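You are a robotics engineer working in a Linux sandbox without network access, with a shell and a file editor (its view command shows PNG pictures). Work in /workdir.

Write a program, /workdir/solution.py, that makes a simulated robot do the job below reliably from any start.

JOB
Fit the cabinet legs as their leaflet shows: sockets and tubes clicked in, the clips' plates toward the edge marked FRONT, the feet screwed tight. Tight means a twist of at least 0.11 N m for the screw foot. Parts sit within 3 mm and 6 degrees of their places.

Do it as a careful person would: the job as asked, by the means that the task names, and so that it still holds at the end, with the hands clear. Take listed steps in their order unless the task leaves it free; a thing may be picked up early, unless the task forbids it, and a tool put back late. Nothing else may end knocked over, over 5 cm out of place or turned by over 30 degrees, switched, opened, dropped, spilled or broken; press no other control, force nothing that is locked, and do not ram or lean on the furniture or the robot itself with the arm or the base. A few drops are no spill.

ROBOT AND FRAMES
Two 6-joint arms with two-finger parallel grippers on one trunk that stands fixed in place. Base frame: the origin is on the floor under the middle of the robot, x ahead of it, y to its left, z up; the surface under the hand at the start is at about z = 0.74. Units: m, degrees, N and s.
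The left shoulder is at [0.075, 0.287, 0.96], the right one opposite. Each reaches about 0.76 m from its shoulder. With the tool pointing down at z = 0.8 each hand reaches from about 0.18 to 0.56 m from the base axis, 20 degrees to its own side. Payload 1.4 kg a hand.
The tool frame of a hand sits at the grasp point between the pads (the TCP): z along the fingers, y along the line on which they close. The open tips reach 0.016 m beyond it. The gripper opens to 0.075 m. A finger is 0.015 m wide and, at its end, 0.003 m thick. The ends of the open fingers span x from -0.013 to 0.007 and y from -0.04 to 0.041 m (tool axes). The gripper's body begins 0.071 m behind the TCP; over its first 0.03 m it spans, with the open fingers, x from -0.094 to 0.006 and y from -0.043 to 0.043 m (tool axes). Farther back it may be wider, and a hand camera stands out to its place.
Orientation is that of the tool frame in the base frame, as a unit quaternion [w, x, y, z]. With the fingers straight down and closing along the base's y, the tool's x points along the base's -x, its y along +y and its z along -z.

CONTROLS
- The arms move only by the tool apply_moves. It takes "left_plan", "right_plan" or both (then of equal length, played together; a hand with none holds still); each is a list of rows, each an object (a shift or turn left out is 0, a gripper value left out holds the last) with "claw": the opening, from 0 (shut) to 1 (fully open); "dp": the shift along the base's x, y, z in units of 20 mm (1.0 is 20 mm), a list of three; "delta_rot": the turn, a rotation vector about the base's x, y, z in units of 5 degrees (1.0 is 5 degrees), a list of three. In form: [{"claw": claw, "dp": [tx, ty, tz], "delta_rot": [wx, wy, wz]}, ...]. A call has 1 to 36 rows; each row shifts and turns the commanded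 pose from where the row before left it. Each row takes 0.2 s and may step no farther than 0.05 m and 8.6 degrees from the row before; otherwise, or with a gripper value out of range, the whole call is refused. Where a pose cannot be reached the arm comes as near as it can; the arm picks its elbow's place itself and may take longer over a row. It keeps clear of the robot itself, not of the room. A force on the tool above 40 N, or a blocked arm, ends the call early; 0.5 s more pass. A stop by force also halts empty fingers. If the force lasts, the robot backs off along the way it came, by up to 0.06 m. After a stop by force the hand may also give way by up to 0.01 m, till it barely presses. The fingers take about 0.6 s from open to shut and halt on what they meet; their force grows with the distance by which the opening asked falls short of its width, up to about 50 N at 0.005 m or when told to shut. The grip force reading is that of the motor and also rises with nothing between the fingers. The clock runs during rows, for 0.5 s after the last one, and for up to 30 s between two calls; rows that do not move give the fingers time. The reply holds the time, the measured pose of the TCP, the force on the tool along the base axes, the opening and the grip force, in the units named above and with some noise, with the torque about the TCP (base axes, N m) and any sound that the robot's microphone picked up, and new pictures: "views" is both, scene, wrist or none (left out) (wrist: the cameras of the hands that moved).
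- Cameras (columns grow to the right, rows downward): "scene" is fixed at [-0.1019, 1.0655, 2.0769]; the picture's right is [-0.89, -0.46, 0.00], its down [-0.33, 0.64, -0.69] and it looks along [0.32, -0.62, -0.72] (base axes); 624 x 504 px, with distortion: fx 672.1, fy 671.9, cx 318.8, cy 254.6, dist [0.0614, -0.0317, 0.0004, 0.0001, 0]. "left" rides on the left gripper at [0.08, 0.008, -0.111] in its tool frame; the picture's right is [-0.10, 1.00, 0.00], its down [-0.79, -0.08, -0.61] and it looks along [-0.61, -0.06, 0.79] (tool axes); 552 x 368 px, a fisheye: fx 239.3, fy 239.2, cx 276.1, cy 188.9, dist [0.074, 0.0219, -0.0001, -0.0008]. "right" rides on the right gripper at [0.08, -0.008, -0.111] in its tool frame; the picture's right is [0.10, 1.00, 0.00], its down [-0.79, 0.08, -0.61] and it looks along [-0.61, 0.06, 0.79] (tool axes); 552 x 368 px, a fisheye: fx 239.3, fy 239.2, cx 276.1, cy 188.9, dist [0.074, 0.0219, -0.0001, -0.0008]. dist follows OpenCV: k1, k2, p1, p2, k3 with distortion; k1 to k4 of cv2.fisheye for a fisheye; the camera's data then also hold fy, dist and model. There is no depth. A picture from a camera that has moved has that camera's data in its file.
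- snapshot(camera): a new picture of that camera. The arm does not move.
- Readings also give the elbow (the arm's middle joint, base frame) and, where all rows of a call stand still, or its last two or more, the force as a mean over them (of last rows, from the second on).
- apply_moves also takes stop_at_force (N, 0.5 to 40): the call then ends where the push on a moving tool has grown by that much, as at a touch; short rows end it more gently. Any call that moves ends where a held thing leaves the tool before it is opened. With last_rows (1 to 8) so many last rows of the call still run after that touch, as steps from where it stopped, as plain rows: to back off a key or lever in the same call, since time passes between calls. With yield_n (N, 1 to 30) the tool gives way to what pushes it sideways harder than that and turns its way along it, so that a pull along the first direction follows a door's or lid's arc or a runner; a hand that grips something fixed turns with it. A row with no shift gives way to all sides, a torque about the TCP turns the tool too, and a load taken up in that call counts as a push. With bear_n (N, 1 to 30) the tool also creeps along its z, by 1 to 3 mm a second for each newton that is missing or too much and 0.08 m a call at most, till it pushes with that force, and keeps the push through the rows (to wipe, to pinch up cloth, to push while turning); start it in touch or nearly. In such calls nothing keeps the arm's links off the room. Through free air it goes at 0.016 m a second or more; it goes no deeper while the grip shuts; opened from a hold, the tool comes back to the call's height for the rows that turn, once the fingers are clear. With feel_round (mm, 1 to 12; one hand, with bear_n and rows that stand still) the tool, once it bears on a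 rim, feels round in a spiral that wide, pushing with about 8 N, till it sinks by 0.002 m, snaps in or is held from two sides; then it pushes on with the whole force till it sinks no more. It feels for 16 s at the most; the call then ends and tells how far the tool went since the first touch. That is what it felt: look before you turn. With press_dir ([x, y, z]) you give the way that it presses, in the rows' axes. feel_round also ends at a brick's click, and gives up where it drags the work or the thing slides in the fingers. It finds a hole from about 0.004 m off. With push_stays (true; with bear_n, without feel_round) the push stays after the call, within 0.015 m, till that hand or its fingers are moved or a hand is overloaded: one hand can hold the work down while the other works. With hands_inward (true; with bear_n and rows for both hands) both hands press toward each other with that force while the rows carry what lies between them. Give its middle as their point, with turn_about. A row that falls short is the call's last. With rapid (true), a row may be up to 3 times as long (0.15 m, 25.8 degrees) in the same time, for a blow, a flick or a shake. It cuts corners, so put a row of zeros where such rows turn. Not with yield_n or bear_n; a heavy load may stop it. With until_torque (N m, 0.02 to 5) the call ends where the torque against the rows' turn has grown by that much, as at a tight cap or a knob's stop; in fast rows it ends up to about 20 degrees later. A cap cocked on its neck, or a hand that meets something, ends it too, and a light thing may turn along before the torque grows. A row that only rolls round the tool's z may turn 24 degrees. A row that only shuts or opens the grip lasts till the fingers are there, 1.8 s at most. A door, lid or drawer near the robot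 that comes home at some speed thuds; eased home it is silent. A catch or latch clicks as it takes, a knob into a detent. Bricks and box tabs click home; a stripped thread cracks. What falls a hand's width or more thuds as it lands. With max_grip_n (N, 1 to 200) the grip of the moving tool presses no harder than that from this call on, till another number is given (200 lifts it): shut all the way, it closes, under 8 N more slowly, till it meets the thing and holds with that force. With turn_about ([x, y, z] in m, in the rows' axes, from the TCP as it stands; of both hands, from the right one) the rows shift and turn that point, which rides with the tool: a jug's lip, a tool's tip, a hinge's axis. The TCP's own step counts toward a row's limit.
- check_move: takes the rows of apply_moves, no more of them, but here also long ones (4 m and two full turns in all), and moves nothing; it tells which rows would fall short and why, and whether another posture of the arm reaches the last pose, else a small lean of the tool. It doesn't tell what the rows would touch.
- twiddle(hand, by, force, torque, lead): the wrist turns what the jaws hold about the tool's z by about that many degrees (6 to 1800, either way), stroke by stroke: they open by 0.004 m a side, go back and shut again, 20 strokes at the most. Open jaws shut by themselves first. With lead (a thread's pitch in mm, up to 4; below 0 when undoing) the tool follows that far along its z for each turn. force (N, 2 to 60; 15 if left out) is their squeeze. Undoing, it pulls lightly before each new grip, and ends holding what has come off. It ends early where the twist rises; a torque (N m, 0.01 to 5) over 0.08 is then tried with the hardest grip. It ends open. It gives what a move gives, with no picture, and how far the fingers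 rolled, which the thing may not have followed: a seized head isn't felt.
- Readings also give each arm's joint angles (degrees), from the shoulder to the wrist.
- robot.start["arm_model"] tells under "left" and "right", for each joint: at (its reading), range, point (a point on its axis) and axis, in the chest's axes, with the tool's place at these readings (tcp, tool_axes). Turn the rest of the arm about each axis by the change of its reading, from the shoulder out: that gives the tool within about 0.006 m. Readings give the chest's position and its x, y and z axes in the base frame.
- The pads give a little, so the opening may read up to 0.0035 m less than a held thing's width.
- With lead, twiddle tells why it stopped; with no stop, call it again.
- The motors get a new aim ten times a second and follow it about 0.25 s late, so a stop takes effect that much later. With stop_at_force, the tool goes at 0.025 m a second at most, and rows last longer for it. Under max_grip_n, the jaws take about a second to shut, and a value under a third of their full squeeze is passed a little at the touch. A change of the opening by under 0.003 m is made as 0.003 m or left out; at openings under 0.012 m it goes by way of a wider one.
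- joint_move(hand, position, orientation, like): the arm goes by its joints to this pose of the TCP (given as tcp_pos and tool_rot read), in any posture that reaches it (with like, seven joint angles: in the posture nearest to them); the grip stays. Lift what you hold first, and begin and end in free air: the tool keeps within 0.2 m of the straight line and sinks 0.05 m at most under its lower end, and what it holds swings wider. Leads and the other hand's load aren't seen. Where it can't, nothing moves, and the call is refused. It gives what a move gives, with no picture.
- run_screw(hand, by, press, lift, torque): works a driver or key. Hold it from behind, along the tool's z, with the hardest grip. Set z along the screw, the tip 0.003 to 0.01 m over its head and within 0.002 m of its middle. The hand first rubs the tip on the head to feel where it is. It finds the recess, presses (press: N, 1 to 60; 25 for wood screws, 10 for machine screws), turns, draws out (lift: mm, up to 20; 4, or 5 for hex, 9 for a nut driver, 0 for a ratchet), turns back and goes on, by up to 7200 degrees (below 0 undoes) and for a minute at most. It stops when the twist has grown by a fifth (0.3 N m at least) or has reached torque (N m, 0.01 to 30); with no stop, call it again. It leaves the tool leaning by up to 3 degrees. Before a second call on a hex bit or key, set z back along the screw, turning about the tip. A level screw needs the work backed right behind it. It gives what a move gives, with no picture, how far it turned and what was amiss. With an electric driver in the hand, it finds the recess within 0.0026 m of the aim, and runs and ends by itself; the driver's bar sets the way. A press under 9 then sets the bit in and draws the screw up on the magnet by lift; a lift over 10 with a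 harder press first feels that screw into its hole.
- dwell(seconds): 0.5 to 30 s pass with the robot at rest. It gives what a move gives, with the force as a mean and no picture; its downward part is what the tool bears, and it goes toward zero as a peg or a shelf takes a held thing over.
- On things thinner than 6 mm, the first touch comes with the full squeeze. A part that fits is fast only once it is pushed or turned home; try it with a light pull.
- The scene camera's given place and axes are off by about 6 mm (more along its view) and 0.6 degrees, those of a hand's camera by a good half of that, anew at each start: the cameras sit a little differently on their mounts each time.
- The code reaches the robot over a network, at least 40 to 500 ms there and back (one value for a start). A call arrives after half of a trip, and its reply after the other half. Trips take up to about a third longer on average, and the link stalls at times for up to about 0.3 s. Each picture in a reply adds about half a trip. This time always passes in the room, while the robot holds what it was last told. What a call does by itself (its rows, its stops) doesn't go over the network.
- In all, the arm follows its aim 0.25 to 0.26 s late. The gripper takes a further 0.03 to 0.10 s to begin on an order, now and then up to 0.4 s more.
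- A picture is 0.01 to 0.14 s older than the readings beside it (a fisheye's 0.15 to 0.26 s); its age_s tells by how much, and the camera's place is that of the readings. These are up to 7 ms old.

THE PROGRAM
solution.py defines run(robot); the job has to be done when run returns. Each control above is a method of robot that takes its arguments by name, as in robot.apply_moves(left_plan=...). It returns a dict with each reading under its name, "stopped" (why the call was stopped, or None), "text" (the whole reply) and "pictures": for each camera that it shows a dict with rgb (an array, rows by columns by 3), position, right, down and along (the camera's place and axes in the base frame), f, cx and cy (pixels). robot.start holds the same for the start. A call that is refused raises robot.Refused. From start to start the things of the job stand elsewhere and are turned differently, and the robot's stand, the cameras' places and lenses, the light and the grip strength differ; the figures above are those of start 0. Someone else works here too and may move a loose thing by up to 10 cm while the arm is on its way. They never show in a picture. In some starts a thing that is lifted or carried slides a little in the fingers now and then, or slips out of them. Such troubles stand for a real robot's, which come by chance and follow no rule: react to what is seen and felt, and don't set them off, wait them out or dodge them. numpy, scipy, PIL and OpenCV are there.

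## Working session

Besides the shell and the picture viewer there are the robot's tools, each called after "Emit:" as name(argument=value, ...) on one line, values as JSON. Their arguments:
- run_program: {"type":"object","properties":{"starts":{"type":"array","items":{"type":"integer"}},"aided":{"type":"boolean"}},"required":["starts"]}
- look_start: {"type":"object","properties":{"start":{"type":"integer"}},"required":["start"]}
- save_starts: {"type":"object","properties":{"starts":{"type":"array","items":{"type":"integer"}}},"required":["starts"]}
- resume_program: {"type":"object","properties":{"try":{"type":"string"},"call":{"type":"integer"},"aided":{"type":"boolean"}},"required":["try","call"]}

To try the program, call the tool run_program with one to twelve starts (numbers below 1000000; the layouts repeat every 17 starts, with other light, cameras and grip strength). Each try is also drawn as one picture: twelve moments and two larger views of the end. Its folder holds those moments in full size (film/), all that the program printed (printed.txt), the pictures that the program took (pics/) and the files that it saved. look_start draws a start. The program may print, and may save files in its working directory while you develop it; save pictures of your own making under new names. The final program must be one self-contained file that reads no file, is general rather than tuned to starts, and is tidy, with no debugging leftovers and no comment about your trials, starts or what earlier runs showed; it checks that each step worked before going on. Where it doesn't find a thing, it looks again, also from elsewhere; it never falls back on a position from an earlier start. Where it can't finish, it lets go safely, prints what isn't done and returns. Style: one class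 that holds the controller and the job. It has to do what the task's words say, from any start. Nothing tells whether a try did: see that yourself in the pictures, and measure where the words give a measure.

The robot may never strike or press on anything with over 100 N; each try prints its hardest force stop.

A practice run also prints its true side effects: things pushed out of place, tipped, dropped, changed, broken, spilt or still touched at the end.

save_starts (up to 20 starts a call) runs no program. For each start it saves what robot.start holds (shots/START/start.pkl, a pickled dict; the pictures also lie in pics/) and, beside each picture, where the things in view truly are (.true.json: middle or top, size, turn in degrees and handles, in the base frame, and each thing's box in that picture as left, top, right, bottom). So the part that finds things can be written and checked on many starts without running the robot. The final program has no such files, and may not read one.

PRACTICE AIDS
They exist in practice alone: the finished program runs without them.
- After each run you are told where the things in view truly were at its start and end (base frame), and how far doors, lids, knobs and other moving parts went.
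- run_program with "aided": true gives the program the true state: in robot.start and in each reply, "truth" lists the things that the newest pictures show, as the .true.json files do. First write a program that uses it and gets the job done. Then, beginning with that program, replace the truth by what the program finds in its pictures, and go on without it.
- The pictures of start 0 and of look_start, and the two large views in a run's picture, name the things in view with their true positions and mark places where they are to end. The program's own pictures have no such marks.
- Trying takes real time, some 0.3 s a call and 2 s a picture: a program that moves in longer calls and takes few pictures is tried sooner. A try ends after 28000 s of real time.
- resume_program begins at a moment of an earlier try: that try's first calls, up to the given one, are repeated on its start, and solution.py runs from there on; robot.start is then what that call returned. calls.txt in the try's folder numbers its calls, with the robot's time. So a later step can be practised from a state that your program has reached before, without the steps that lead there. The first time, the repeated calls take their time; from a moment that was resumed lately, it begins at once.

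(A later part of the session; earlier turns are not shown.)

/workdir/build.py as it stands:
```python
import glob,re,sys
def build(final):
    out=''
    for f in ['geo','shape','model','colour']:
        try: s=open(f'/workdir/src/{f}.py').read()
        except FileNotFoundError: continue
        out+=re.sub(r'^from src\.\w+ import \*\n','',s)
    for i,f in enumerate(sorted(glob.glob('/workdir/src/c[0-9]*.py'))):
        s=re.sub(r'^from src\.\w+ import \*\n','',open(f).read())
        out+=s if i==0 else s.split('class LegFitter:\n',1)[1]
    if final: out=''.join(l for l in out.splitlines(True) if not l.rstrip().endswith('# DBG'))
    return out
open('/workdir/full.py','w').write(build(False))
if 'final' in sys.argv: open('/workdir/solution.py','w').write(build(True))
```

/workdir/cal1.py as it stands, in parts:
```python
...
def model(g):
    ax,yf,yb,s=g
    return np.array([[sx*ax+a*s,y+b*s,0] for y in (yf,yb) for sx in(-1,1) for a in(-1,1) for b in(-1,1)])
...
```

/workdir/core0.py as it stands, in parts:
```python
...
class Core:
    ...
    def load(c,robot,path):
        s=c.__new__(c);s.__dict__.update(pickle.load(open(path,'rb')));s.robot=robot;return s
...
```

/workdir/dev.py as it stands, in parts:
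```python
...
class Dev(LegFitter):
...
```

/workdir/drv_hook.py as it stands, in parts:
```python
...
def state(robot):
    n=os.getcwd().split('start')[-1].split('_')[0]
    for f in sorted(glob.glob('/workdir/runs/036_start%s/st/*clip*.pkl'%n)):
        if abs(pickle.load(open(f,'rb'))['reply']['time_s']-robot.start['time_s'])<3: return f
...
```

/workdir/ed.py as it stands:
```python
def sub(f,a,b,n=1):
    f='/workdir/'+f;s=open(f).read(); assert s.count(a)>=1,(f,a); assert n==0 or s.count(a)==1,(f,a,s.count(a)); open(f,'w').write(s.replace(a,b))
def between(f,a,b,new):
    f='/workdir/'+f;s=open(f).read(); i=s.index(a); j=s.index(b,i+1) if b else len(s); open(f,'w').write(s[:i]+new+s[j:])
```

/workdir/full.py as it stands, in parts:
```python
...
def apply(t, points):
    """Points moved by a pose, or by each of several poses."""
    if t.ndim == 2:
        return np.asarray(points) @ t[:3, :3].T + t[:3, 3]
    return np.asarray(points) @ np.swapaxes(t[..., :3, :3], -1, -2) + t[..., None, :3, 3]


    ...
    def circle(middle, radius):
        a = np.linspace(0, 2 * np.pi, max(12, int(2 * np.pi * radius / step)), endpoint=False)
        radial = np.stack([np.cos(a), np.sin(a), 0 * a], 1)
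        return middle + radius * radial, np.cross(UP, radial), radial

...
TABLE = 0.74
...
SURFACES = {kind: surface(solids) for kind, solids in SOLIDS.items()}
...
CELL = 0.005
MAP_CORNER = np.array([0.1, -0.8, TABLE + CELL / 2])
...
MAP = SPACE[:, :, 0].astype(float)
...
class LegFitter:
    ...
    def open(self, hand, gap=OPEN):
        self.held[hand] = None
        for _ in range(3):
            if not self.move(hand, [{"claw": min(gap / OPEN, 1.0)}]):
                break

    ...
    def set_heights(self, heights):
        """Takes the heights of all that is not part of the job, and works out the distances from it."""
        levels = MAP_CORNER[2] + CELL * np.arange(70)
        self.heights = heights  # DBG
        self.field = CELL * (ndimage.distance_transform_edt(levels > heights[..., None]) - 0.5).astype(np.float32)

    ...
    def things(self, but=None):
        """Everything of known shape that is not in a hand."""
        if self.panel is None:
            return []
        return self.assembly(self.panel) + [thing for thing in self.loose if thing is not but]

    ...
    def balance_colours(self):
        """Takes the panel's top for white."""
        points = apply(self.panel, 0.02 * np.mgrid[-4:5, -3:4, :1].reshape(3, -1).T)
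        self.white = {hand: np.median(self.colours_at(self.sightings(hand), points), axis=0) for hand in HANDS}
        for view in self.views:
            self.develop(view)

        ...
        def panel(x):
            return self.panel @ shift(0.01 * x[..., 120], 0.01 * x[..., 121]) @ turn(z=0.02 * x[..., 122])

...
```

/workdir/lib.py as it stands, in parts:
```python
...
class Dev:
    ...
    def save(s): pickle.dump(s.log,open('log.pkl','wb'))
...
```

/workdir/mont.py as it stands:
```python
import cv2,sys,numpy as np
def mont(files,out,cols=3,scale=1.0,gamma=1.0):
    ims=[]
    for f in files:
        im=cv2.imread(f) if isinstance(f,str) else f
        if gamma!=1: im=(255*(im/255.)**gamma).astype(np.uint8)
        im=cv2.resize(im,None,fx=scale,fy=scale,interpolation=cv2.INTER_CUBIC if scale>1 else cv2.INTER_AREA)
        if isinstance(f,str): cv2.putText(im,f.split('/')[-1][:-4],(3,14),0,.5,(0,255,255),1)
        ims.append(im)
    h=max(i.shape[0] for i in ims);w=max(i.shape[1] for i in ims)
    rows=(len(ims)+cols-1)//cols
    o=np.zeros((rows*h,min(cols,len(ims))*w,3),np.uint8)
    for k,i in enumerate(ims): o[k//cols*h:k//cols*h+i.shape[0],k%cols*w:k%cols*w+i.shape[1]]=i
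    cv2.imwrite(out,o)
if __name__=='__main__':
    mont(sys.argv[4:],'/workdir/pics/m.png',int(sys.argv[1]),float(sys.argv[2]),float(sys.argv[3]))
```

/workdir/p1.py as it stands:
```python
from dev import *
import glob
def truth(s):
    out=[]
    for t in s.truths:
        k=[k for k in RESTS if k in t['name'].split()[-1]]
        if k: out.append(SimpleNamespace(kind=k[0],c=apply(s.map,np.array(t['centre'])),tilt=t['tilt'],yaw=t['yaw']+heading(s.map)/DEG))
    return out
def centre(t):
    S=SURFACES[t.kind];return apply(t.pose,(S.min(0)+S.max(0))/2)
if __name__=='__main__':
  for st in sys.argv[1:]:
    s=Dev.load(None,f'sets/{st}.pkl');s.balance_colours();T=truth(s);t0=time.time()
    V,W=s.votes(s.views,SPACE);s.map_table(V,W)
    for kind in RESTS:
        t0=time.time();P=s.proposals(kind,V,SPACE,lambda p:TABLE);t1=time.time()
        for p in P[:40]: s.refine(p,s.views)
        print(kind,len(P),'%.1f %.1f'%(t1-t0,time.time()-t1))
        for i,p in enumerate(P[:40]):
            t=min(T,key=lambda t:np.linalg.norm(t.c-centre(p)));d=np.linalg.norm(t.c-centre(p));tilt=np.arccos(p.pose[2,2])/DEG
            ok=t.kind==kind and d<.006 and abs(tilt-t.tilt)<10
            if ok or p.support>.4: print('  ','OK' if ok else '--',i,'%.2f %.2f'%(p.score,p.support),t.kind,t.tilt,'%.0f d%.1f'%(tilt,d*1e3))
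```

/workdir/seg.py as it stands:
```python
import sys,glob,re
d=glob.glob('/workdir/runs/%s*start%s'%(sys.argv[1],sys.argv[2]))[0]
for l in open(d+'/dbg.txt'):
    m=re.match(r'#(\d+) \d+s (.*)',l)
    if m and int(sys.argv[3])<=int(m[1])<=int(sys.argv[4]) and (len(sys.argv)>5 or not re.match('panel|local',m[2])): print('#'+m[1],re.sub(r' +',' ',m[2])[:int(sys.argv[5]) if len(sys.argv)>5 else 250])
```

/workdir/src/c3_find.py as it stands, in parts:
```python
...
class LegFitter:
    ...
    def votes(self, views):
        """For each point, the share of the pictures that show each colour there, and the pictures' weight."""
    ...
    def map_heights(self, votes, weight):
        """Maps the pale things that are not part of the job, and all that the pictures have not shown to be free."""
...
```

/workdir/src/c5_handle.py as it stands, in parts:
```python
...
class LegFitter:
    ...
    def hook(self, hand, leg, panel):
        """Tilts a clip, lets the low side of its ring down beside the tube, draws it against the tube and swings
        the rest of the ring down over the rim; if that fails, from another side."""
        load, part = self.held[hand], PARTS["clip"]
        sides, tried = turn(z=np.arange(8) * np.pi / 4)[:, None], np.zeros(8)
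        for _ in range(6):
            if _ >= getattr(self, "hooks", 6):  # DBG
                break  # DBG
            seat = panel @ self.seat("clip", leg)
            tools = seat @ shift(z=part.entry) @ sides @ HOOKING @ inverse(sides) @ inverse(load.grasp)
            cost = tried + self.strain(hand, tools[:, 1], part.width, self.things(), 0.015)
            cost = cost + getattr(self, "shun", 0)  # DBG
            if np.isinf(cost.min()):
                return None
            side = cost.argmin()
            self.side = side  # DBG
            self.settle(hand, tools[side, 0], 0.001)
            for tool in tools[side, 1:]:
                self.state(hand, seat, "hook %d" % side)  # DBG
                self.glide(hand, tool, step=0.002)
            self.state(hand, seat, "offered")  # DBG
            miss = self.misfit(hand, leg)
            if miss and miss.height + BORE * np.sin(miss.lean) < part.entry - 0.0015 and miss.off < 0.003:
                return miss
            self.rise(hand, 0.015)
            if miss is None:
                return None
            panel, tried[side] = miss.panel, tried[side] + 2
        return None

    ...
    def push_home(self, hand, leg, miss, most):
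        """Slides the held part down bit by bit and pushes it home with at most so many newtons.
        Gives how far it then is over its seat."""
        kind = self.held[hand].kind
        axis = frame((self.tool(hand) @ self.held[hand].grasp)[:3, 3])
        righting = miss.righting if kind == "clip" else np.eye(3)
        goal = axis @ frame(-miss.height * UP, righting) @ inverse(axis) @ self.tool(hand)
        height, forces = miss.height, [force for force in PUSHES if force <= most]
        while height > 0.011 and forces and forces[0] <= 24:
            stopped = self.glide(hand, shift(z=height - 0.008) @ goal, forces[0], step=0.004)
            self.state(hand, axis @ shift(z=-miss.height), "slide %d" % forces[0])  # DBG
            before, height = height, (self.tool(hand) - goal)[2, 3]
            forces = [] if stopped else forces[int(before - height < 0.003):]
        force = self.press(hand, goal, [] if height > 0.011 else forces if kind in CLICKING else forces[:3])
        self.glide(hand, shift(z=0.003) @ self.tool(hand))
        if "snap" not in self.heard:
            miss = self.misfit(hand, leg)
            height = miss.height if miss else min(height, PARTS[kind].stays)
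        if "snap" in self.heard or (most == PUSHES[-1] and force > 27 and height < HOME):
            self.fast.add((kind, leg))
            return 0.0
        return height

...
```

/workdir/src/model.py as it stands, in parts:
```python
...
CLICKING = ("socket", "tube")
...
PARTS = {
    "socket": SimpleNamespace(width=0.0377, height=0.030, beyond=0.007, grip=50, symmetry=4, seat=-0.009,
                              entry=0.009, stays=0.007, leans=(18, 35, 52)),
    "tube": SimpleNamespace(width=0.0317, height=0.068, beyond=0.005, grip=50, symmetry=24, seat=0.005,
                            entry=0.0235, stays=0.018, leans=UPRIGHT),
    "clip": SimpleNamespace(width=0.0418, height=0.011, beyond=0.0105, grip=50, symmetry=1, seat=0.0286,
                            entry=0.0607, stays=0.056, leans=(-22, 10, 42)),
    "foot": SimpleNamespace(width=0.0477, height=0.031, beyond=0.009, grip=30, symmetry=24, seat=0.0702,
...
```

Emit:
resume_program(try="036_start82", call=373, aided=true)

```text
start 82: the program ran to its end; ended at 868 s after 112 calls; force stops 0; side effects: none; picture: runs/042_start82/film.png
truly, at the start (base frame, m): cabinet floor panel middle [0.392, -0.113, 0.749], turned -92.0 degrees; plinth clip middle [0.251, 0.202, 0.751], turned 95.0 degrees; plinth clip middle [0.312, 0.112, 0.751], turned -78.0 degrees; leg socket middle [0.607, 0.243, 0.759], turned -96.0 degrees; leg tube middle [0.469, 0.159, 0.782], turned -121.0 degrees; screw foot middle [0.26, -0.503, 0.759], turned -55.0 degrees; leg socket middle [0.651, -0.334, 0.759], turned -76.0 degrees; leg tube middle [0.454, 0.245, 0.782], turned -81.0 degrees; screw foot middle [0.447, -0.427, 0.766], turned -92.0 degrees; leg socket middle [0.55, 0.115, 0.759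], turned -68.0 degrees; leg tube middle [0.457, 0.098, 0.782], turned -81.0 degrees; screw foot middle [0.276, -0.414, 0.759], turned 137.0 degrees; leg socket middle [0.555, -0.353, 0.759], turned -51.0 degrees; leg tube middle [0.372, 0.222, 0.756], turned -32.0 degrees; screw foot middle [0.655, -0.415, 0.759], turned 172.0 degrees; thick pine block middle [0.409, -0.385, 0.753], turned -92.0 degrees
truly, at the end (base frame, m): cabinet floor panel middle [0.391, -0.114, 0.749], turned -92.0 degrees; plinth clip middle [0.251, 0.202, 0.751], turned 95.0 degrees; plinth clip middle [0.317, 0.014, 0.797], turned -92.0 degrees; leg socket middle [0.325, 0.014, 0.767], turned 178.0 degrees; leg tube middle [0.459, -0.242, 0.805], turned -106.0 degrees; screw foot middle [0.26, -0.503, 0.759], turned -55.0 degrees; leg socket middle [0.316, -0.236, 0.767], turned -2.0 degrees; leg tube middle [0.324, 0.014, 0.805], turned -82.0 degrees; screw foot middle [0.447, -0.427, 0.766], turned -92.0 degrees; leg socket middle [0.469, 0.009, 0.767], turned -92.0 degrees; leg tube middle [0.468, 0.009, 0.805], turned -81.0 degrees; screw foot middle [0.276, -0.414, 0.759], turned 137.0 degrees; leg socket middle [0.459, -0.241, 0.767], turned -92.0 degrees; leg tube middle [0.315, -0.236, 0.805], turned 103.0 degrees; screw foot middle [0.655, -0.415, 0.759], turned 172.0 degrees; green lever breaker middle [0.375, -0.59, 0.778], turned -93.0 degrees
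/workdir/runs/042_start82 /workdir/runs/036_start82/st/0373_clip0.pkl
```

```bash
cd /workdir && for r in "040 74" "041 81" "042 82"; do python3 seg.py $r 0 2000 150 | grep "RESULT\|MISFIT\|INSPECT\|plan\|STOP\|LOST\|SLIP" | cut -c1-110; done
```

```text
#501 plan clip 0 left 1.6 -10
#517 plan clip 0 right 0.1 10
#534  MISFIT clip [-0.3 0.3 55.3] [-3.7 -2.7] 0.5 lean 0.4
#534 RESULT side 1 rel -76 True (0.853, 1)
#542  MISFIT clip [ 0.3 0.7 59.8] [-0.2 0.2] -0.2 lean 0.3
#543 RESULT side 5 rel 104 False (0.872, 0)
#550  MISFIT clip [ 0.6 1. 56.5] [-2.1 -1.4] -0.0 lean 0.7
#550 RESULT side 0 rel -120 True (0.854, 1)
#558  MISFIT clip [ 1.1 0.7 56. ] [-1.8 -1.8] 0.0 lean 1.1
#558 RESULT side 6 rel 149 True (0.854, 1)
#567  MISFIT clip [ 0.7 1.1 56.3] [-2.1 -1.4] 0.4 lean 0.7
#567 RESULT side 7 rel -166 True (0.854, 1)
#576  MISFIT clip [-0.6 -0.2 56.1] [-3.6 -2.8] -0.1 lean 0.1
#576 RESULT side 2 rel -30 True (0.854, 1)
#585  MISFIT clip [-0.1 0.2 61.5] [0.4 0.6] 0.6 lean 0.6
#586 RESULT side 1 rel -76 False (0.87, 1)
#594  MISFIT clip [ 1.6 -1.3 56.5] [-1.1 -3.7] -0.1 lean 0.8
#594 RESULT side 5 rel 104 True (0.854, 0)
#603  MISFIT clip [ 0.4 0.2 57.3] [-1.9 -1.9] 0.4 lean 0.3
#615  MISFIT clip [ 0. -0.1 -1.4] [-41. -37.2] -0.1 lean 0.6
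#618 INSPECT clip 0 0.69 0.1 -0.1 -1.4 -0.1 0.2 -0.1
#419 plan clip 0 left 0.1 10
#434  MISFIT clip [ 0.1 -0.1 54.6] [-4.6 -2.6] -0.1 lean 0.3
#434 RESULT side 3 rel 15 True (0.853, 1)
#442  MISFIT clip [-0.4 0.1 55.7] [-4.3 -2. ] 0.2 lean 0.7
#442 RESULT side 2 rel -30 True (0.853, 1)
#450  MISFIT clip [ 0.6 -0.2 54.5] [-4.1 -2.9] 0.1 lean 0.3
#450 RESULT side 4 rel 60 True (0.853, 1)
#458  MISFIT clip [ 0.1 -0. 55.2] [-4.1 -2.3] 0.4 lean 1.0
#458 RESULT side 1 rel -75 True (0.853, 1)
#466  MISFIT clip [ 0.8 -0.2 54.2] [-4.1 -2.9] 0.1 lean 0.8
#466 RESULT side 5 rel 105 True (0.853, 0)
#475  MISFIT clip [ 0.9 -0.2 54.3] [-3.8 -2.8] -0.3 lean 0.9
#475 RESULT side 6 rel 150 True (0.853, 1)
#483  MISFIT clip [ 0.8 0.4 54.9] [-3.6 -2. ] 0.3 lean 0.9
#483 RESULT side 0 rel -120 True (0.853, 1)
#492  MISFIT clip [ 1. 0.3 53.6] [-4.3 -2.6] 0.1 lean 0.9
#492 RESULT side 7 rel -164 True (0.852, 1)
#500  MISFIT clip [ 0.1 -0.3 55.1] [-4.3 -2.7] 0.2 lean 0.5
#510  MISFIT clip [ 0.2 -0.2 -1.1] [-48.3 -26.6] -0.3 lean 1.0
#513 INSPECT clip 0 0.6 0.1 -0.2 -1.0 -0.1 0.3 -0.1
#373 plan clip 0 left 0.1 10
#391  MISFIT clip [ 0.4 -0.1 59.7] [-0.4 0.4] 0.1 lean 1.2
#392 RESULT side 2 rel 28 False (0.872, 1)
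#401  MISFIT clip [ 1.3 -4.1 59.9] [ 0.7 -3.7] -0.2 lean 1.3
#402 RESULT side 0 rel -60 False (0.869, 1)
#411  MISFIT clip [-0.3 -0.5 54.8] [-4.5 2.3] -0.2 lean 0.2
#411 RESULT side 3 rel 74 True (0.854, 1)
#420  MISFIT clip [-0.5 -0.2 55.9] [-3.8 2.1] -0.4 lean 0.6
#420 RESULT side 7 rel -105 True (0.855, 0)
#429  MISFIT clip [ 0.3 -1.5 55.1] [-3.5 1.1] -0.3 lean 0.6
#429 RESULT side 4 rel 119 True (0.855, 1)
#441  MISFIT clip [ 1.3 -1.7 55.6] [-2.2 0.7] -0.4 lean 0.6
#441 RESULT side 6 rel -150 True (0.855, 1)
#450  MISFIT clip [ 2.1 -1.2 57.7] [0. 0.2] -0.6 lean 0.3
#450 RESULT side 5 rel 164 True (0.858, 1)
#459  MISFIT clip [-0.4 -0.6 55.9] [-3.8 1.7] 0.2 lean 0.5
#459 RESULT side 1 rel -16 True (0.855, 1)
#471  MISFIT clip [-0.2 -0.3 55.2] [-4.2 2.3] 0.6 lean 0.5
#482  MISFIT clip [-0.1 0.1 -2.2] [-45.4 30.2] -0.1 lean 0.9
#485 INSPECT clip 0 0.64 0.1 0.0 -2.1 0.4 -0.2 -0.3
```

```bash
cd /workdir && (python3 seg.py 040 74 535 543 150;python3 seg.py 040 74 577 586 150; python3 seg.py 042 82 384 402 150;python3 seg.py 042 82 443 450 150) | grep -v "panel" | cut -c1-130
```

```text
#537 load 0.77 -0.1 -0.3 0.4 0.2 -0.1 -0.1
#538  hook 5 [-2.8 2.8 69.6] [ -9.8 -13.4 -0.1] lag [ 0.4 -1.7 -1.2] F [-3.6, -7.9, -1.0] Tz 0.03 gap 0.0409 
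#539  hook 5 [-3.3 3.1 60.6] [-10. -13.5 -0.2] lag [ 0.9 -0.4 -2.5] F [0.2, -0.7, 2.3] Tz 0.06 gap 0.0409 
#540  hook 5 [ 1.2 -0.6 59.5] [-10.1 -13.5 -0.1] lag [ 4.3 -1.8 1.2] F [0.6, 8.2, 1.0] Tz -0.02 gap 0.0409 
#541  offered [ 0.8 -1.1 59. ] [ 0.4 0.2 -0.2] lag [ 2.5 0.6 -5.2] F [0.2, 4.1, 9.8] Tz -0.15 gap 0.0409 
#542 load 0.8 0.1 0.1 -0.3 -0.3 0.2 0.1
#542  MISFIT clip [ 0.3 0.7 59.8] [-0.2 0.2] -0.2 lean 0.3
#543 RESULT side 5 rel 104 False (0.872, 0)
#579 load 0.77 -0.0 -0.1 0.3 0.3 -0.2 -0.1
#581  hook 1 [ 3.7 -1.8 68.8] [10.1 13.7 0.1] lag [-0.4 0.4 -2.2] F [0.8, -0.1, 1.4] Tz -0.08 gap 0.0409 
#582  hook 1 [ 3.6 -2.1 59.9] [10.1 13.7 0. ] lag [-0.7 1.2 -1.8] F [-0.7, -0.3, 2.8] Tz -0.02 gap 0.0409 
#583  hook 1 [-0.1 -1. 58.4] [ 9.3 13.1 0. ] lag [-1.5 4. 1.7] F [7.4, 3.7, 0.0] Tz 0.04 gap 0.0409 
#584  offered [-0.9 -0.1 58.6] [-0.2 -0.9 0.4] lag [-2. 0.8 -7. ] F [0.1, -5.4, 11.5] Tz 0.1 gap 0.0409 
#585 load 0.79 -0.0 0.0 -0.2 -0.5 0.5 0.0
#585  MISFIT clip [-0.1 0.2 61.5] [0.4 0.6] 0.6 lean 0.6
#586 RESULT side 1 rel -76 False (0.87, 1)
#384 load 0.72 -0.1 0.3 -0.4 -0.0 0.1 -0.6
#386 load 0.52 0.3 -0.2 -0.4 -0.1 -0.2 0.0
#387  hook 2 [ 4.7 0.9 68.7] [ 0.1 17. -0. ] lag [-2. -0.3 -0.6] F [-3.9, 3.7, 0.2] Tz 0.05 gap 0.0408 
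#388  hook 2 [ 4.7 -0.2 60.2] [-0. 17. -0.] lag [-0.4 -0.4 -2.2] F [0.2, -0.4, 2.0] Tz -0.03 gap 0.0408 
#389  hook 2 [-1.5 -0.2 57.9] [ 0.2 16.4 -0.3] lag [-2.3 -0.6 1.8] F [1.2, 1.9, -1.5] Tz 0.0 gap 0.0408 
#390  offered [-1.7 -0.3 58.2] [-0.3 -0.9 0.2] lag [ 0.2 -0.3 -4.6] F [3.8, -2.5, 10.0] Tz -0.11 gap 0.0408 
#391 load 0.52 0.1 -0.1 -0.1 0.0 0.0 -0.2
#391  MISFIT clip [ 0.4 -0.1 59.7] [-0.4 0.4] 0.1 lean 1.2
#392 RESULT side 2 rel 28 False (0.872, 1)
#394 load 0.52 0.1 -0.0 -0.1 -0.3 -0.2 0.2
#397  hook 0 [ 0.4 -3.5 68.9] [16.9 -0.1 0. ] lag [-0. 1.7 -0.6] F [-4.4, 7.1, -1.4] Tz 0.02 gap 0.0408 
#398  hook 0 [ 1.5 -5. 59.9] [16.8 -0.2 -0. ] lag [ 0. 1.5 -1.9] F [-1.0, 0.7, 1.7] Tz 0.03 gap 0.0408 
#399  hook 0 [ 2.5 -0.7 58.8] [15.6 -0.6 0.5] lag [0.8 6.1 0.9] F [2.6, -8.4, 2.1] Tz 0.07 gap 0.0408 
#400  offered [ 2. -1.7 57.4] [-1.3 -0.3 0.3] lag [-1.2 3.5 -4. ] F [2.5, -4.9, 11.0] Tz 0.12 gap 0.0408 
#401 load 0.55 -0.1 0.2 0.1 0.3 0.2 -0.1
#401  MISFIT clip [ 1.3 -4.1 59.9] [ 0.7 -3.7] -0.2 lean 1.3
#402 RESULT side 0 rel -60 False (0.869, 1)
#444 load 0.52 0.0 -0.0 -0.0 -0.1 -0.1 -0.0
#446  hook 5 [-2.2 3.1 68.8] [-12.3 -12. 0.1] lag [-1.7 -0.7 -0.6] F [-3.7, 4.4, -1.7] Tz 0.1 gap 0.0408 
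#447  hook 5 [-3. 2.7 60. ] [-12.1 -11.8 0.1] lag [ 1.4 -0.6 -1.4] F [-3.3, 4.4, 0.0] Tz -0.06 gap 0.0408 
#448  hook 5 [ 1.9 -1.3 60.2] [-11.5 -11.7 0.1] lag [ 2.8 -0.4 -1.5] F [-4.2, 5.1, -0.8] Tz -0.02 gap 0.0408 
#449  offered [ 2.4 -1.5 56.3] [-0.1 0. -0.6] lag [-0.9 -0.9 -4.6] F [-4.3, 4.9, 5.6] Tz 0.01 gap 0.0408 
#450 load 0.52 -0.0 -0.0 0.0 0.0 0.1 0.0
#450  MISFIT clip [ 2.1 -1.2 57.7] [0. 0.2] -0.6 lean 0.3
#450 RESULT side 5 rel 164 True (0.858, 1)
```

```bash
cd /workdir && python3 - <<'EOF'
from ed import *
sub('src/c5_handle.py',"""            if _ >= getattr(self, "hooks", 6):  # DBG
                break  # DBG
""","")
sub('src/c5_handle.py',"""            cost = cost + getattr(self, "shun", 0)  # DBG
""","")
sub('src/c5_handle.py',"""            self.side = side  # DBG
""","")
sub('src/c5_handle.py',"part.entry - 0.0015 and miss.off < 0.003","part.entry - 0.002 and miss.off < 0.003")
sub('src/c5_handle.py',"height = miss.height if miss else min(height, PARTS[kind].stays)","height = miss.height if miss else min(height, PARTS[kind].stays) if kind in CLICKING else height")
sub('src/model.py',"entry=0.0607, stays=0.056","entry=0.0607, stays=0.044")
EOF
cat st9.py; python3 - <<'EOF'
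import glob,json
seen=set()
for f in sorted(glob.glob('/workdir/shots/*/pics/*scene.true.json')):
    t=json.load(open(f)); t=t if isinstance(t,list) else t.get('things',t)
    P=[a for a in t if 'panel' in a['name']][0]
    print(f.split('/')[3],P.get('centre'),P['yaw'],[(a['name'][:14],a.get('centre'),a.get('size'),a.get('yaw'),a.get('tilt')) for a in t if 'leaflet' in a['name']])
    for a in t: seen.add(a['name'])
print(seen)
EOF
```

```text
from rv import *
import time
f=sorted(glob.glob('runs/036_start74/st/*tube0.pkl'))[0]
s=Dev.load(None,f);print(f,list(s.fitted),[(t.kind,t.pose[:3,3].round(3)) for t in s.loose if t.kind=='tube'])
P=frame([0.394,-0.054,PANEL_TOP])@turn(z=-83*DEG);G=s.panel@inverse(P);print('gauge',G[:3,3],heading(G)/DEG)
tube=[t for t in s.loose if t.kind=='tube'][0]
for yaw in(-147,-57):
    tube.pose=G@shift(.547,.04,TABLE)@turn(z=yaw*DEG)@RESTS['tube'][1][0]
    pts=apply(tube.pose,SURFACES['tube']);print(yaw,'axis',tube.pose[:3,2].round(2),'room',s.room(pts+[0,0,.01],s.things(but=tube)).min())
    t=time.time();print(s.picking_strain(tube,tube.pose),s.plan_nudge(tube) is not None,time.time()-t)
H=s.heights;im=cv2.applyColorMap(np.clip((H-.74)/.31*255,0,255).astype('uint8'),cv2.COLORMAP_JET);im=cv2.resize(im,None,fx=4,fy=4,interpolation=0)
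for t in s.things():
    for p in apply(t.pose,SURFACES[t.kind]): cv2.circle(im,tuple((((p-MAP_CORNER)[:2]/CELL+.5)*4).astype(int)[::-1].tolist()),2,(255,255,255),-1)
cv2.imwrite('pics/m.png',im[::-1,::-1])
0 [0.422, -0.001, 0.749] -101.0 []
1 [0.417, -0.089, 0.749] -87.0 []
10 [0.414, -0.2, 0.749] -90.0 []
11 [0.425, -0.06, 0.749] 90.0 []
12 [0.361, -0.033, 0.749] -90.0 []
13 [0.384, 0.011, 0.749] -91.0 []
14 [0.392, -0.113, 0.749] -92.0 []
15 [0.351, -0.059, 0.749] -87.0 []
16 [0.382, -0.05, 0.749] 90.0 []
2 [0.329, -0.097, 0.749] -97.0 []
3 [0.439, -0.005, 0.749] 96.0 []
4 [0.423, -0.157, 0.749] 90.0 []
5 [0.364, -0.15, 0.749] -90.0 []
6 [0.394, -0.055, 0.749] -82.0 []
7 [0.445, -0.097, 0.749] -90.0 []
8 [0.364, -0.15, 0.749] -90.0 []
9 [0.473, -0.165, 0.749] -94.0 []
{'leg socket', 'cabinet floor panel', 'green lever breaker', 'plinth clip', 'leg tube', 'screw foot', 'thick pine block'}
```

View /workdir/start0/pics/000_scene.png

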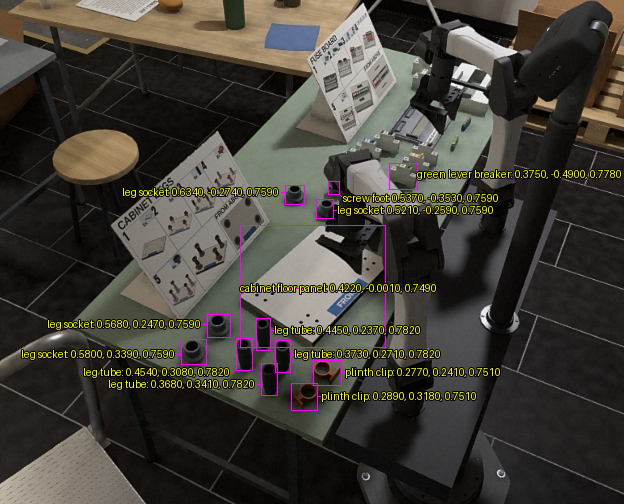

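```bash
cd /workdir && cat > st12.py <<'EOF'
from rv import *
for d in sorted(glob.glob('runs/036*')+glob.glob('runs/034*')):
    s=Dev.load(None,d+'/state.pkl');L={}
    for r in s.record:
        for t in r.truth or []:
            if 'leaflet' in t['name'] and 'leg' in t['name']: L[t['name']]=t
    P=[t for t in s.truth0 if 'panel' in t['name']][0]
    print(d,P['centre'],P['yaw'],[{k:v for k,v in t.items() if k not in('name','box','boxes')} for t in L.values()])
EOF
python3 st12.py | cut -c1-330; python3 st9.py
```

```text
runs/034_start62 [0.425, -0.06, 0.749] 90.0 [{'centre': [0.77, -0.012, 0.873], 'size': [0.42, 0.193, 0.265], 'yaw': -83.0, 'tilt': 0, 'foot_top_z': [0.74, 1.005]}]
runs/034_start65 [0.392, -0.113, 0.749] -92.0 [{'centre': [0.738, -0.038, 0.873], 'size': [0.42, 0.193, 0.265], 'yaw': -91.0, 'tilt': 0, 'foot_top_z': [0.74, 1.005]}]
runs/034_start67 [0.382, -0.05, 0.749] 90.0 [{'centre': [0.694, -0.006, 0.873], 'size': [0.42, 0.193, 0.265], 'yaw': -95.0, 'tilt': 0, 'foot_top_z': [0.74, 1.005]}]
runs/034_start68 [0.422, -0.001, 0.749] -101.0 [{'centre': [0.752, 0.06, 0.873], 'size': [0.42, 0.193, 0.265], 'yaw': -92.0, 'tilt': 0, 'foot_top_z': [0.74, 1.005]}]
runs/034_start69 [0.417, -0.089, 0.749] -87.0 [{'centre': [0.723, -0.103, 0.873], 'size': [0.42, 0.193, 0.265], 'yaw': -82.0, 'tilt': 0, 'foot_top_z': [0.74, 1.005]}]
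runs/034_start70 [0.329, -0.097, 0.749] -97.0 [{'centre': [0.686, -0.028, 0.873], 'size': [0.42, 0.193, 0.265], 'yaw': -89.0, 'tilt': 0, 'foot_top_z': [0.74, 1.005]}]
runs/034_start71 [0.439, -0.005, 0.749] 96.0 [{'centre': [0.752, -0.022, 0.873], 'size': [0.42, 0.193, 0.265], 'yaw': -87.0, 'tilt': 0, 'foot_top_z': [0.74, 1.005]}]
runs/036_start74 [0.394, -0.055, 0.749] -82.0 [{'centre': [0.688, -0.125, 0.873], 'size': [0.42, 0.193, 0.265], 'yaw': -84.0, 'tilt': 0, 'foot_top_z': [0.74, 1.005]}]
runs/036_start75 [0.445, -0.097, 0.749] -90.0 [{'centre': [0.699, -0.094, 0.873], 'size': [0.42, 0.193, 0.265], 'yaw': -91.0, 'tilt': 0, 'foot_top_z': [0.74, 1.005]}]
runs/036_start76 [0.364, -0.15, 0.749] -90.0 [{'centre': [0.702, -0.122, 0.873], 'size': [0.42, 0.193, 0.265], 'yaw': -98.0, 'tilt': 0, 'foot_top_z': [0.74, 1.005]}]
runs/036_start79 [0.425, -0.06, 0.749] 90.0 [{'centre': [0.77, -0.012, 0.873], 'size': [0.42, 0.193, 0.265], 'yaw': -83.0, 'tilt': 0, 'foot_top_z': [0.74, 1.005]}]
runs/036_start80 [0.361, -0.033, 0.749] -90.0 [{'centre': [0.691, 0.054, 0.873], 'size': [0.42, 0.193, 0.265], 'yaw': -90.0, 'tilt': 0, 'foot_top_z': [0.74, 1.005]}]
runs/036_start81 [0.384, 0.011, 0.749] -91.0 [{'centre': [0.739, 0.006, 0.873], 'size': [0.42, 0.193, 0.265], 'yaw': -98.0, 'tilt': 0, 'foot_top_z': [0.74, 1.005]}]
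runs/036_start82 [0.392, -0.113, 0.749] -92.0 [{'centre': [0.738, -0.038, 0.873], 'size': [0.42, 0.193, 0.265], 'yaw': -91.0, 'tilt': 0, 'foot_top_z': [0.74, 1.005]}]
runs/036_start74/st/0356_tube0.pkl [('socket', 3), ('socket', 2), ('socket', 1), ('socket', 0), ('tube', 3), ('tube', 2), ('tube', 1)] [('tube', array([0.258, 0.264, 0.757]))]
gauge [-0.0066 -0.0081  0.    ] 1.5264278555560429
-147 axis [-0.57  0.82  0.  ] room -0.0024999999441206455
inf False 0.1074681282043457
-57 axis [-0.82 -0.57  0.  ] room -0.0024999999441206455
inf False 0.10773563385009766
```

View /workdir/pics/m.png

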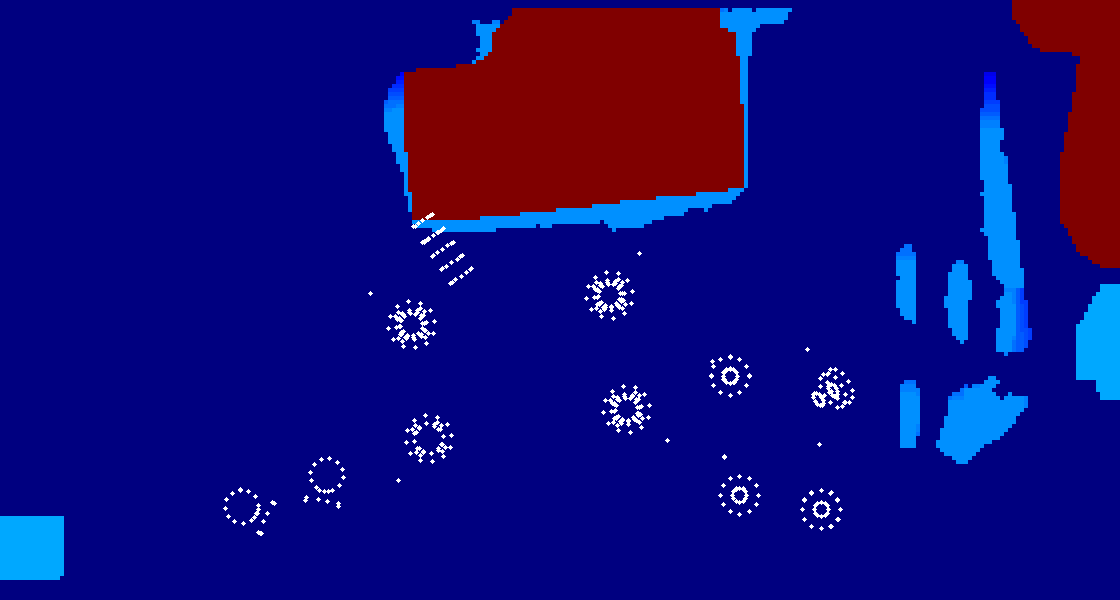

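```bash
cd /workdir && ls sets | head -30; cat p2.py; cat st2.py; ls runs/036_start74/pics | head -3; ls runs/036_start74/pics | wc -l; grep -n "found\|blue" runs/036_start74/dbg.txt | head
```

```text
34.pkl
35.pkl
36.pkl
37.pkl
38.pkl
39.pkl
40.pkl
41.pkl
43.pkl
44.pkl
45.pkl
49.pkl
f34.pkl
f35.pkl
f36.pkl
f37.pkl
f38.pkl
f39.pkl
f40.pkl
f41.pkl
f43.pkl
f44.pkl
f45.pkl
f49.pkl
from p1 import *
for st in sys.argv[1:]:
    s=Dev.load(None,f'sets/{st}.pkl');s.balance_colours();T=truth(s);t0=time.time()
    V,W=s.votes(s.views);s.map_table(V,W);s.find_things(s.views,V);s.map_heights(V,W)
    out=[]
    for p in s.loose:
        t=min(T,key=lambda t:np.linalg.norm(t.c-centre(p)));d=np.linalg.norm(t.c-centre(p));tilt=np.arccos(p.pose[2,2])/DEG
        ok=t.kind==p.kind and d<.007 and abs(tilt-t.tilt)<8
        if ok and t.tilt>30: ok=abs(wrap((heading(p.pose@turn(-tilt*DEG))/DEG-t.yaw)*DEG))<9 
        out.append(p.kind[0]+'%02.0f'%(p.support*100)+('' if ok else '(BAD %s %.0f/%.0f d%.0f)'%(t.kind,tilt,t.tilt,d*1e3)))
    print(st,len(s.loose),len(T),'%.0fs'%(time.time()-t0),*out);s.robot=None
    s.log=lambda *a:None;del s.log;s.save(f'sets/f{st}')
from st1 import *
def cases(st,n,seed=0):
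    rng=np.random.default_rng(seed+int(st))
    for kind in ORDER:
        s=base(st);loose0=list(s.loose)
        for _ in range(n):
            s.loose=list(loose0);k=rng.integers(COUNTS[kind]);leg=stage(s,kind,k)
            mine=[t for t in s.loose if t.kind==kind];rng.shuffle(mine)
            s.loose=[t for t in s.loose if not any(t is m for m in mine)];old=mine[0]
            for _ in range(100):
                a=rng.uniform(0,6.3);p=old.pose[:3,3]+rng.uniform(.05,.1)*np.array([np.cos(a),np.sin(a),0])
                rest=RESTS[kind][int(rng.random()<.3 and kind in('tube','foot'))][0] if old.pose[2,2]>.95 or kind=='foot' else RESTS[kind][1][0]
                t=SimpleNamespace(kind=kind,pose=shift(p[0],p[1],TABLE)@turn(z=rng.uniform(0,6.3))@rest)
                P=apply(t.pose,SURFACES[kind]);P[:,2]=np.maximum(P[:,2],TABLE+.012)
                if s.room(P,s.things()).min()>.004 and s.on_table(p)>.02 and p[0]>.19: break
            else: continue
            stage(s,kind,COUNTS[kind]-1);leg=[l for l in range(COUNTS[kind]) if (kind,l) not in s.fitted][0]
            s.loose.append(t);yield s,t,leg
def graspable(s,t):
    o=[x for x in s.things() if x is not t]
    return min(s.strain(h,t.pose@GRASPS[t.kind][0],PARTS[t.kind].width+SLACK,o).min() for h in HANDS)
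if __name__=='__main__':
  for st in sys.argv[1:]:
    out=[];n=0
    for s,t,leg in cases(st,12):
        n+=1;c=graspable(s,t)
        if np.isinf(c): out.append('%s%s%s'%(t.kind[0],'' if t.pose[2,2]>.95 else '_',(t.pose[:2,3]*100).round().astype(int).tolist()))
    print(st,n,len(out),*out,flush=True)
000_left.json
000_left.png
000_right.json
500
1:#85 249s blue [np.float64(0.2887323943661972), np.float64(-0.13360703812316715)]
2:#85 249s found {'socket': 0, 'tube': 0, 'foot': 1, 'clip': 0, 'block': 0} [0.6, 0.85, 0.88, 0.84, 0.82, 0.8, 0.9, 0.75, 0.75, 0.72, 0.71, 0.71, 0.74, 0.71]
```

```bash
cd /workdir && cat st1.py p1.py | head -60; python3 - <<'EOF'
from ed import *
between('src/c3_find.py',"        heights = TABLE + large * (CELL","        self.set_heights(heights)","""        covered = green[:, :, 0] < 0.3
        large &= ndimage.binary_dilation(green[:, :, 0] < 0.7)
        heights = TABLE + large * (CELL * ndimage.maximum_filter(tops, 7) + 0.018)
        hidden = (covered & unknown) | (weight[:, :, 0] < 0.2)
        hidden = ndimage.binary_opening(np.pad(hidden, 8, "edge"), np.ones((13, 13)))[8:-8, 8:-8]
        depth = CELL * np.cumsum(ndimage.maximum_filter1d(hidden, 17, axis=1), axis=0)
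        leaflet = np.where(weight[:, :, 0] < 0.2, 1.05, np.minimum(TABLE + 0.015 + 2.4 * depth, 1.05))
        heights[hidden] = np.where(MAP[..., 0] > self.panel[0, 3] + 0.12, leaflet, 0.83)[hidden]
""")
EOF
python3 build.py
cat > st13.py <<'EOF'
from p1 import *
ims=[]
for st in sys.argv[1:]:
    s=Dev.load(None,f'sets/{st}.pkl',views=True);s.balance_colours();f=Dev.load(None,f'sets/f{st}.pkl');s.loose=f.loose;s.table=f.table
    V,W=s.votes(s.views);s.map_heights(V,W);row=[]
    for H in (f.heights,s.heights):
        im=cv2.applyColorMap(np.clip((H-.74)/.31*255,0,255).astype('uint8'),cv2.COLORMAP_JET);im=cv2.resize(im,None,fx=2,fy=2,interpolation=0)
        for t in s.things():
            for p in apply(t.pose,SURFACES[t.kind]): cv2.circle(im,tuple((((p-MAP_CORNER)[:2]/CELL+.5)*2).astype(int)[::-1].tolist()),1,(255,255,255),-1)
        row.append(im[::-1,::-1])
    ims.append(np.hstack(row));f.set_heights(s.heights);f.robot=None;f.save(f'sets/g{st}')
cv2.imwrite('pics/m.png',np.vstack(ims))
EOF
python3 st13.py 34 36 40 43
```

```text
from dev import *
def base(st):
    s=Dev.load(None,f'sets/f{st}.pkl');s.log=lambda *a:None;return s
def stage(s,kind,nfit):
    s.fitted={}
    for k in ORDER:
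        n=COUNTS[k] if k!=kind else nfit
        legs=sorted(range(COUNTS[k]),key=lambda leg:-apply(s.panel,[*LEGS[leg],0])[0])
        for leg in legs[:n]: s.fitted[k,leg]=s.seat(k,leg)
        if k==kind: break
    s.loose=[t for t in s.loose if t.kind not in ORDER[:ORDER.index(kind)]]
    return legs[nfit]
if __name__=='__main__':
  for st in sys.argv[1:]:
    out=[];t0=time.time()
    for kind in ORDER:
        s=base(st);mine=[t for t in s.loose if t.kind==kind];out.append(kind[0]+':')
        for n in range(COUNTS[kind]):
            leg=stage(s,kind,n);p=s.plan(kind,leg,45) or s.plan(kind,leg,150)
            if p is None: out.append('NONE%s'%[t.pose[:3,3].round(2).tolist() for t in s.loose if t.kind==kind]);break
            f=min(s.fitting_strain(h,kind,leg,GRASPS[kind][0],s.things()).min() for h in HANDS)
            out.append('%.1f(%.1f)'%(p.cost,f));s.loose=[t for t in s.loose if t is not p.thing]
        if kind=='foot':
            stage(s,'foot',3);s.fitted.update({('foot',l):s.seat('foot',l) for l in range(4)})
            out.append(str([(lambda g:0 if g is None else len(g))(s.longest_stroke(l)[1]) for l in range(4)]))
    print(st,*out,'%.0fs'%(time.time()-t0),flush=True)
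from dev import *
import glob
def truth(s):
    out=[]
    for t in s.truths:
        k=[k for k in RESTS if k in t['name'].split()[-1]]
        if k: out.append(SimpleNamespace(kind=k[0],c=apply(s.map,np.array(t['centre'])),tilt=t['tilt'],yaw=t['yaw']+heading(s.map)/DEG))
    return out
def centre(t):
    S=SURFACES[t.kind];return apply(t.pose,(S.min(0)+S.max(0))/2)
if __name__=='__main__':
  for st in sys.argv[1:]:
    s=Dev.load(None,f'sets/{st}.pkl');s.balance_colours();T=truth(s);t0=time.time()
    V,W=s.votes(s.views,SPACE);s.map_table(V,W)
    for kind in RESTS:
        t0=time.time();P=s.proposals(kind,V,SPACE,lambda p:TABLE);t1=time.time()
        for p in P[:40]: s.refine(p,s.views)
        print(kind,len(P),'%.1f %.1f'%(t1-t0,time.time()-t1))
        for i,p in enumerate(P[:40]):
            t=min(T,key=lambda t:np.linalg.norm(t.c-centre(p)));d=np.linalg.norm(t.c-centre(p));tilt=np.arccos(p.pose[2,2])/DEG
            ok=t.kind==kind and d<.006 and abs(tilt-t.tilt)<10
            if ok or p.support>.4: print('  ','OK' if ok else '--',i,'%.2f %.2f'%(p.score,p.support),t.kind,t.tilt,'%.0f d%.1f'%(tilt,d*1e3))
#86 224s saved sets/g34 cpu 2 real 3
#84 203s saved sets/g36 cpu 2 real 2
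#80 204s saved sets/g40 cpu 2 real 3
#84 214s saved sets/g43 cpu 2 real 3
```

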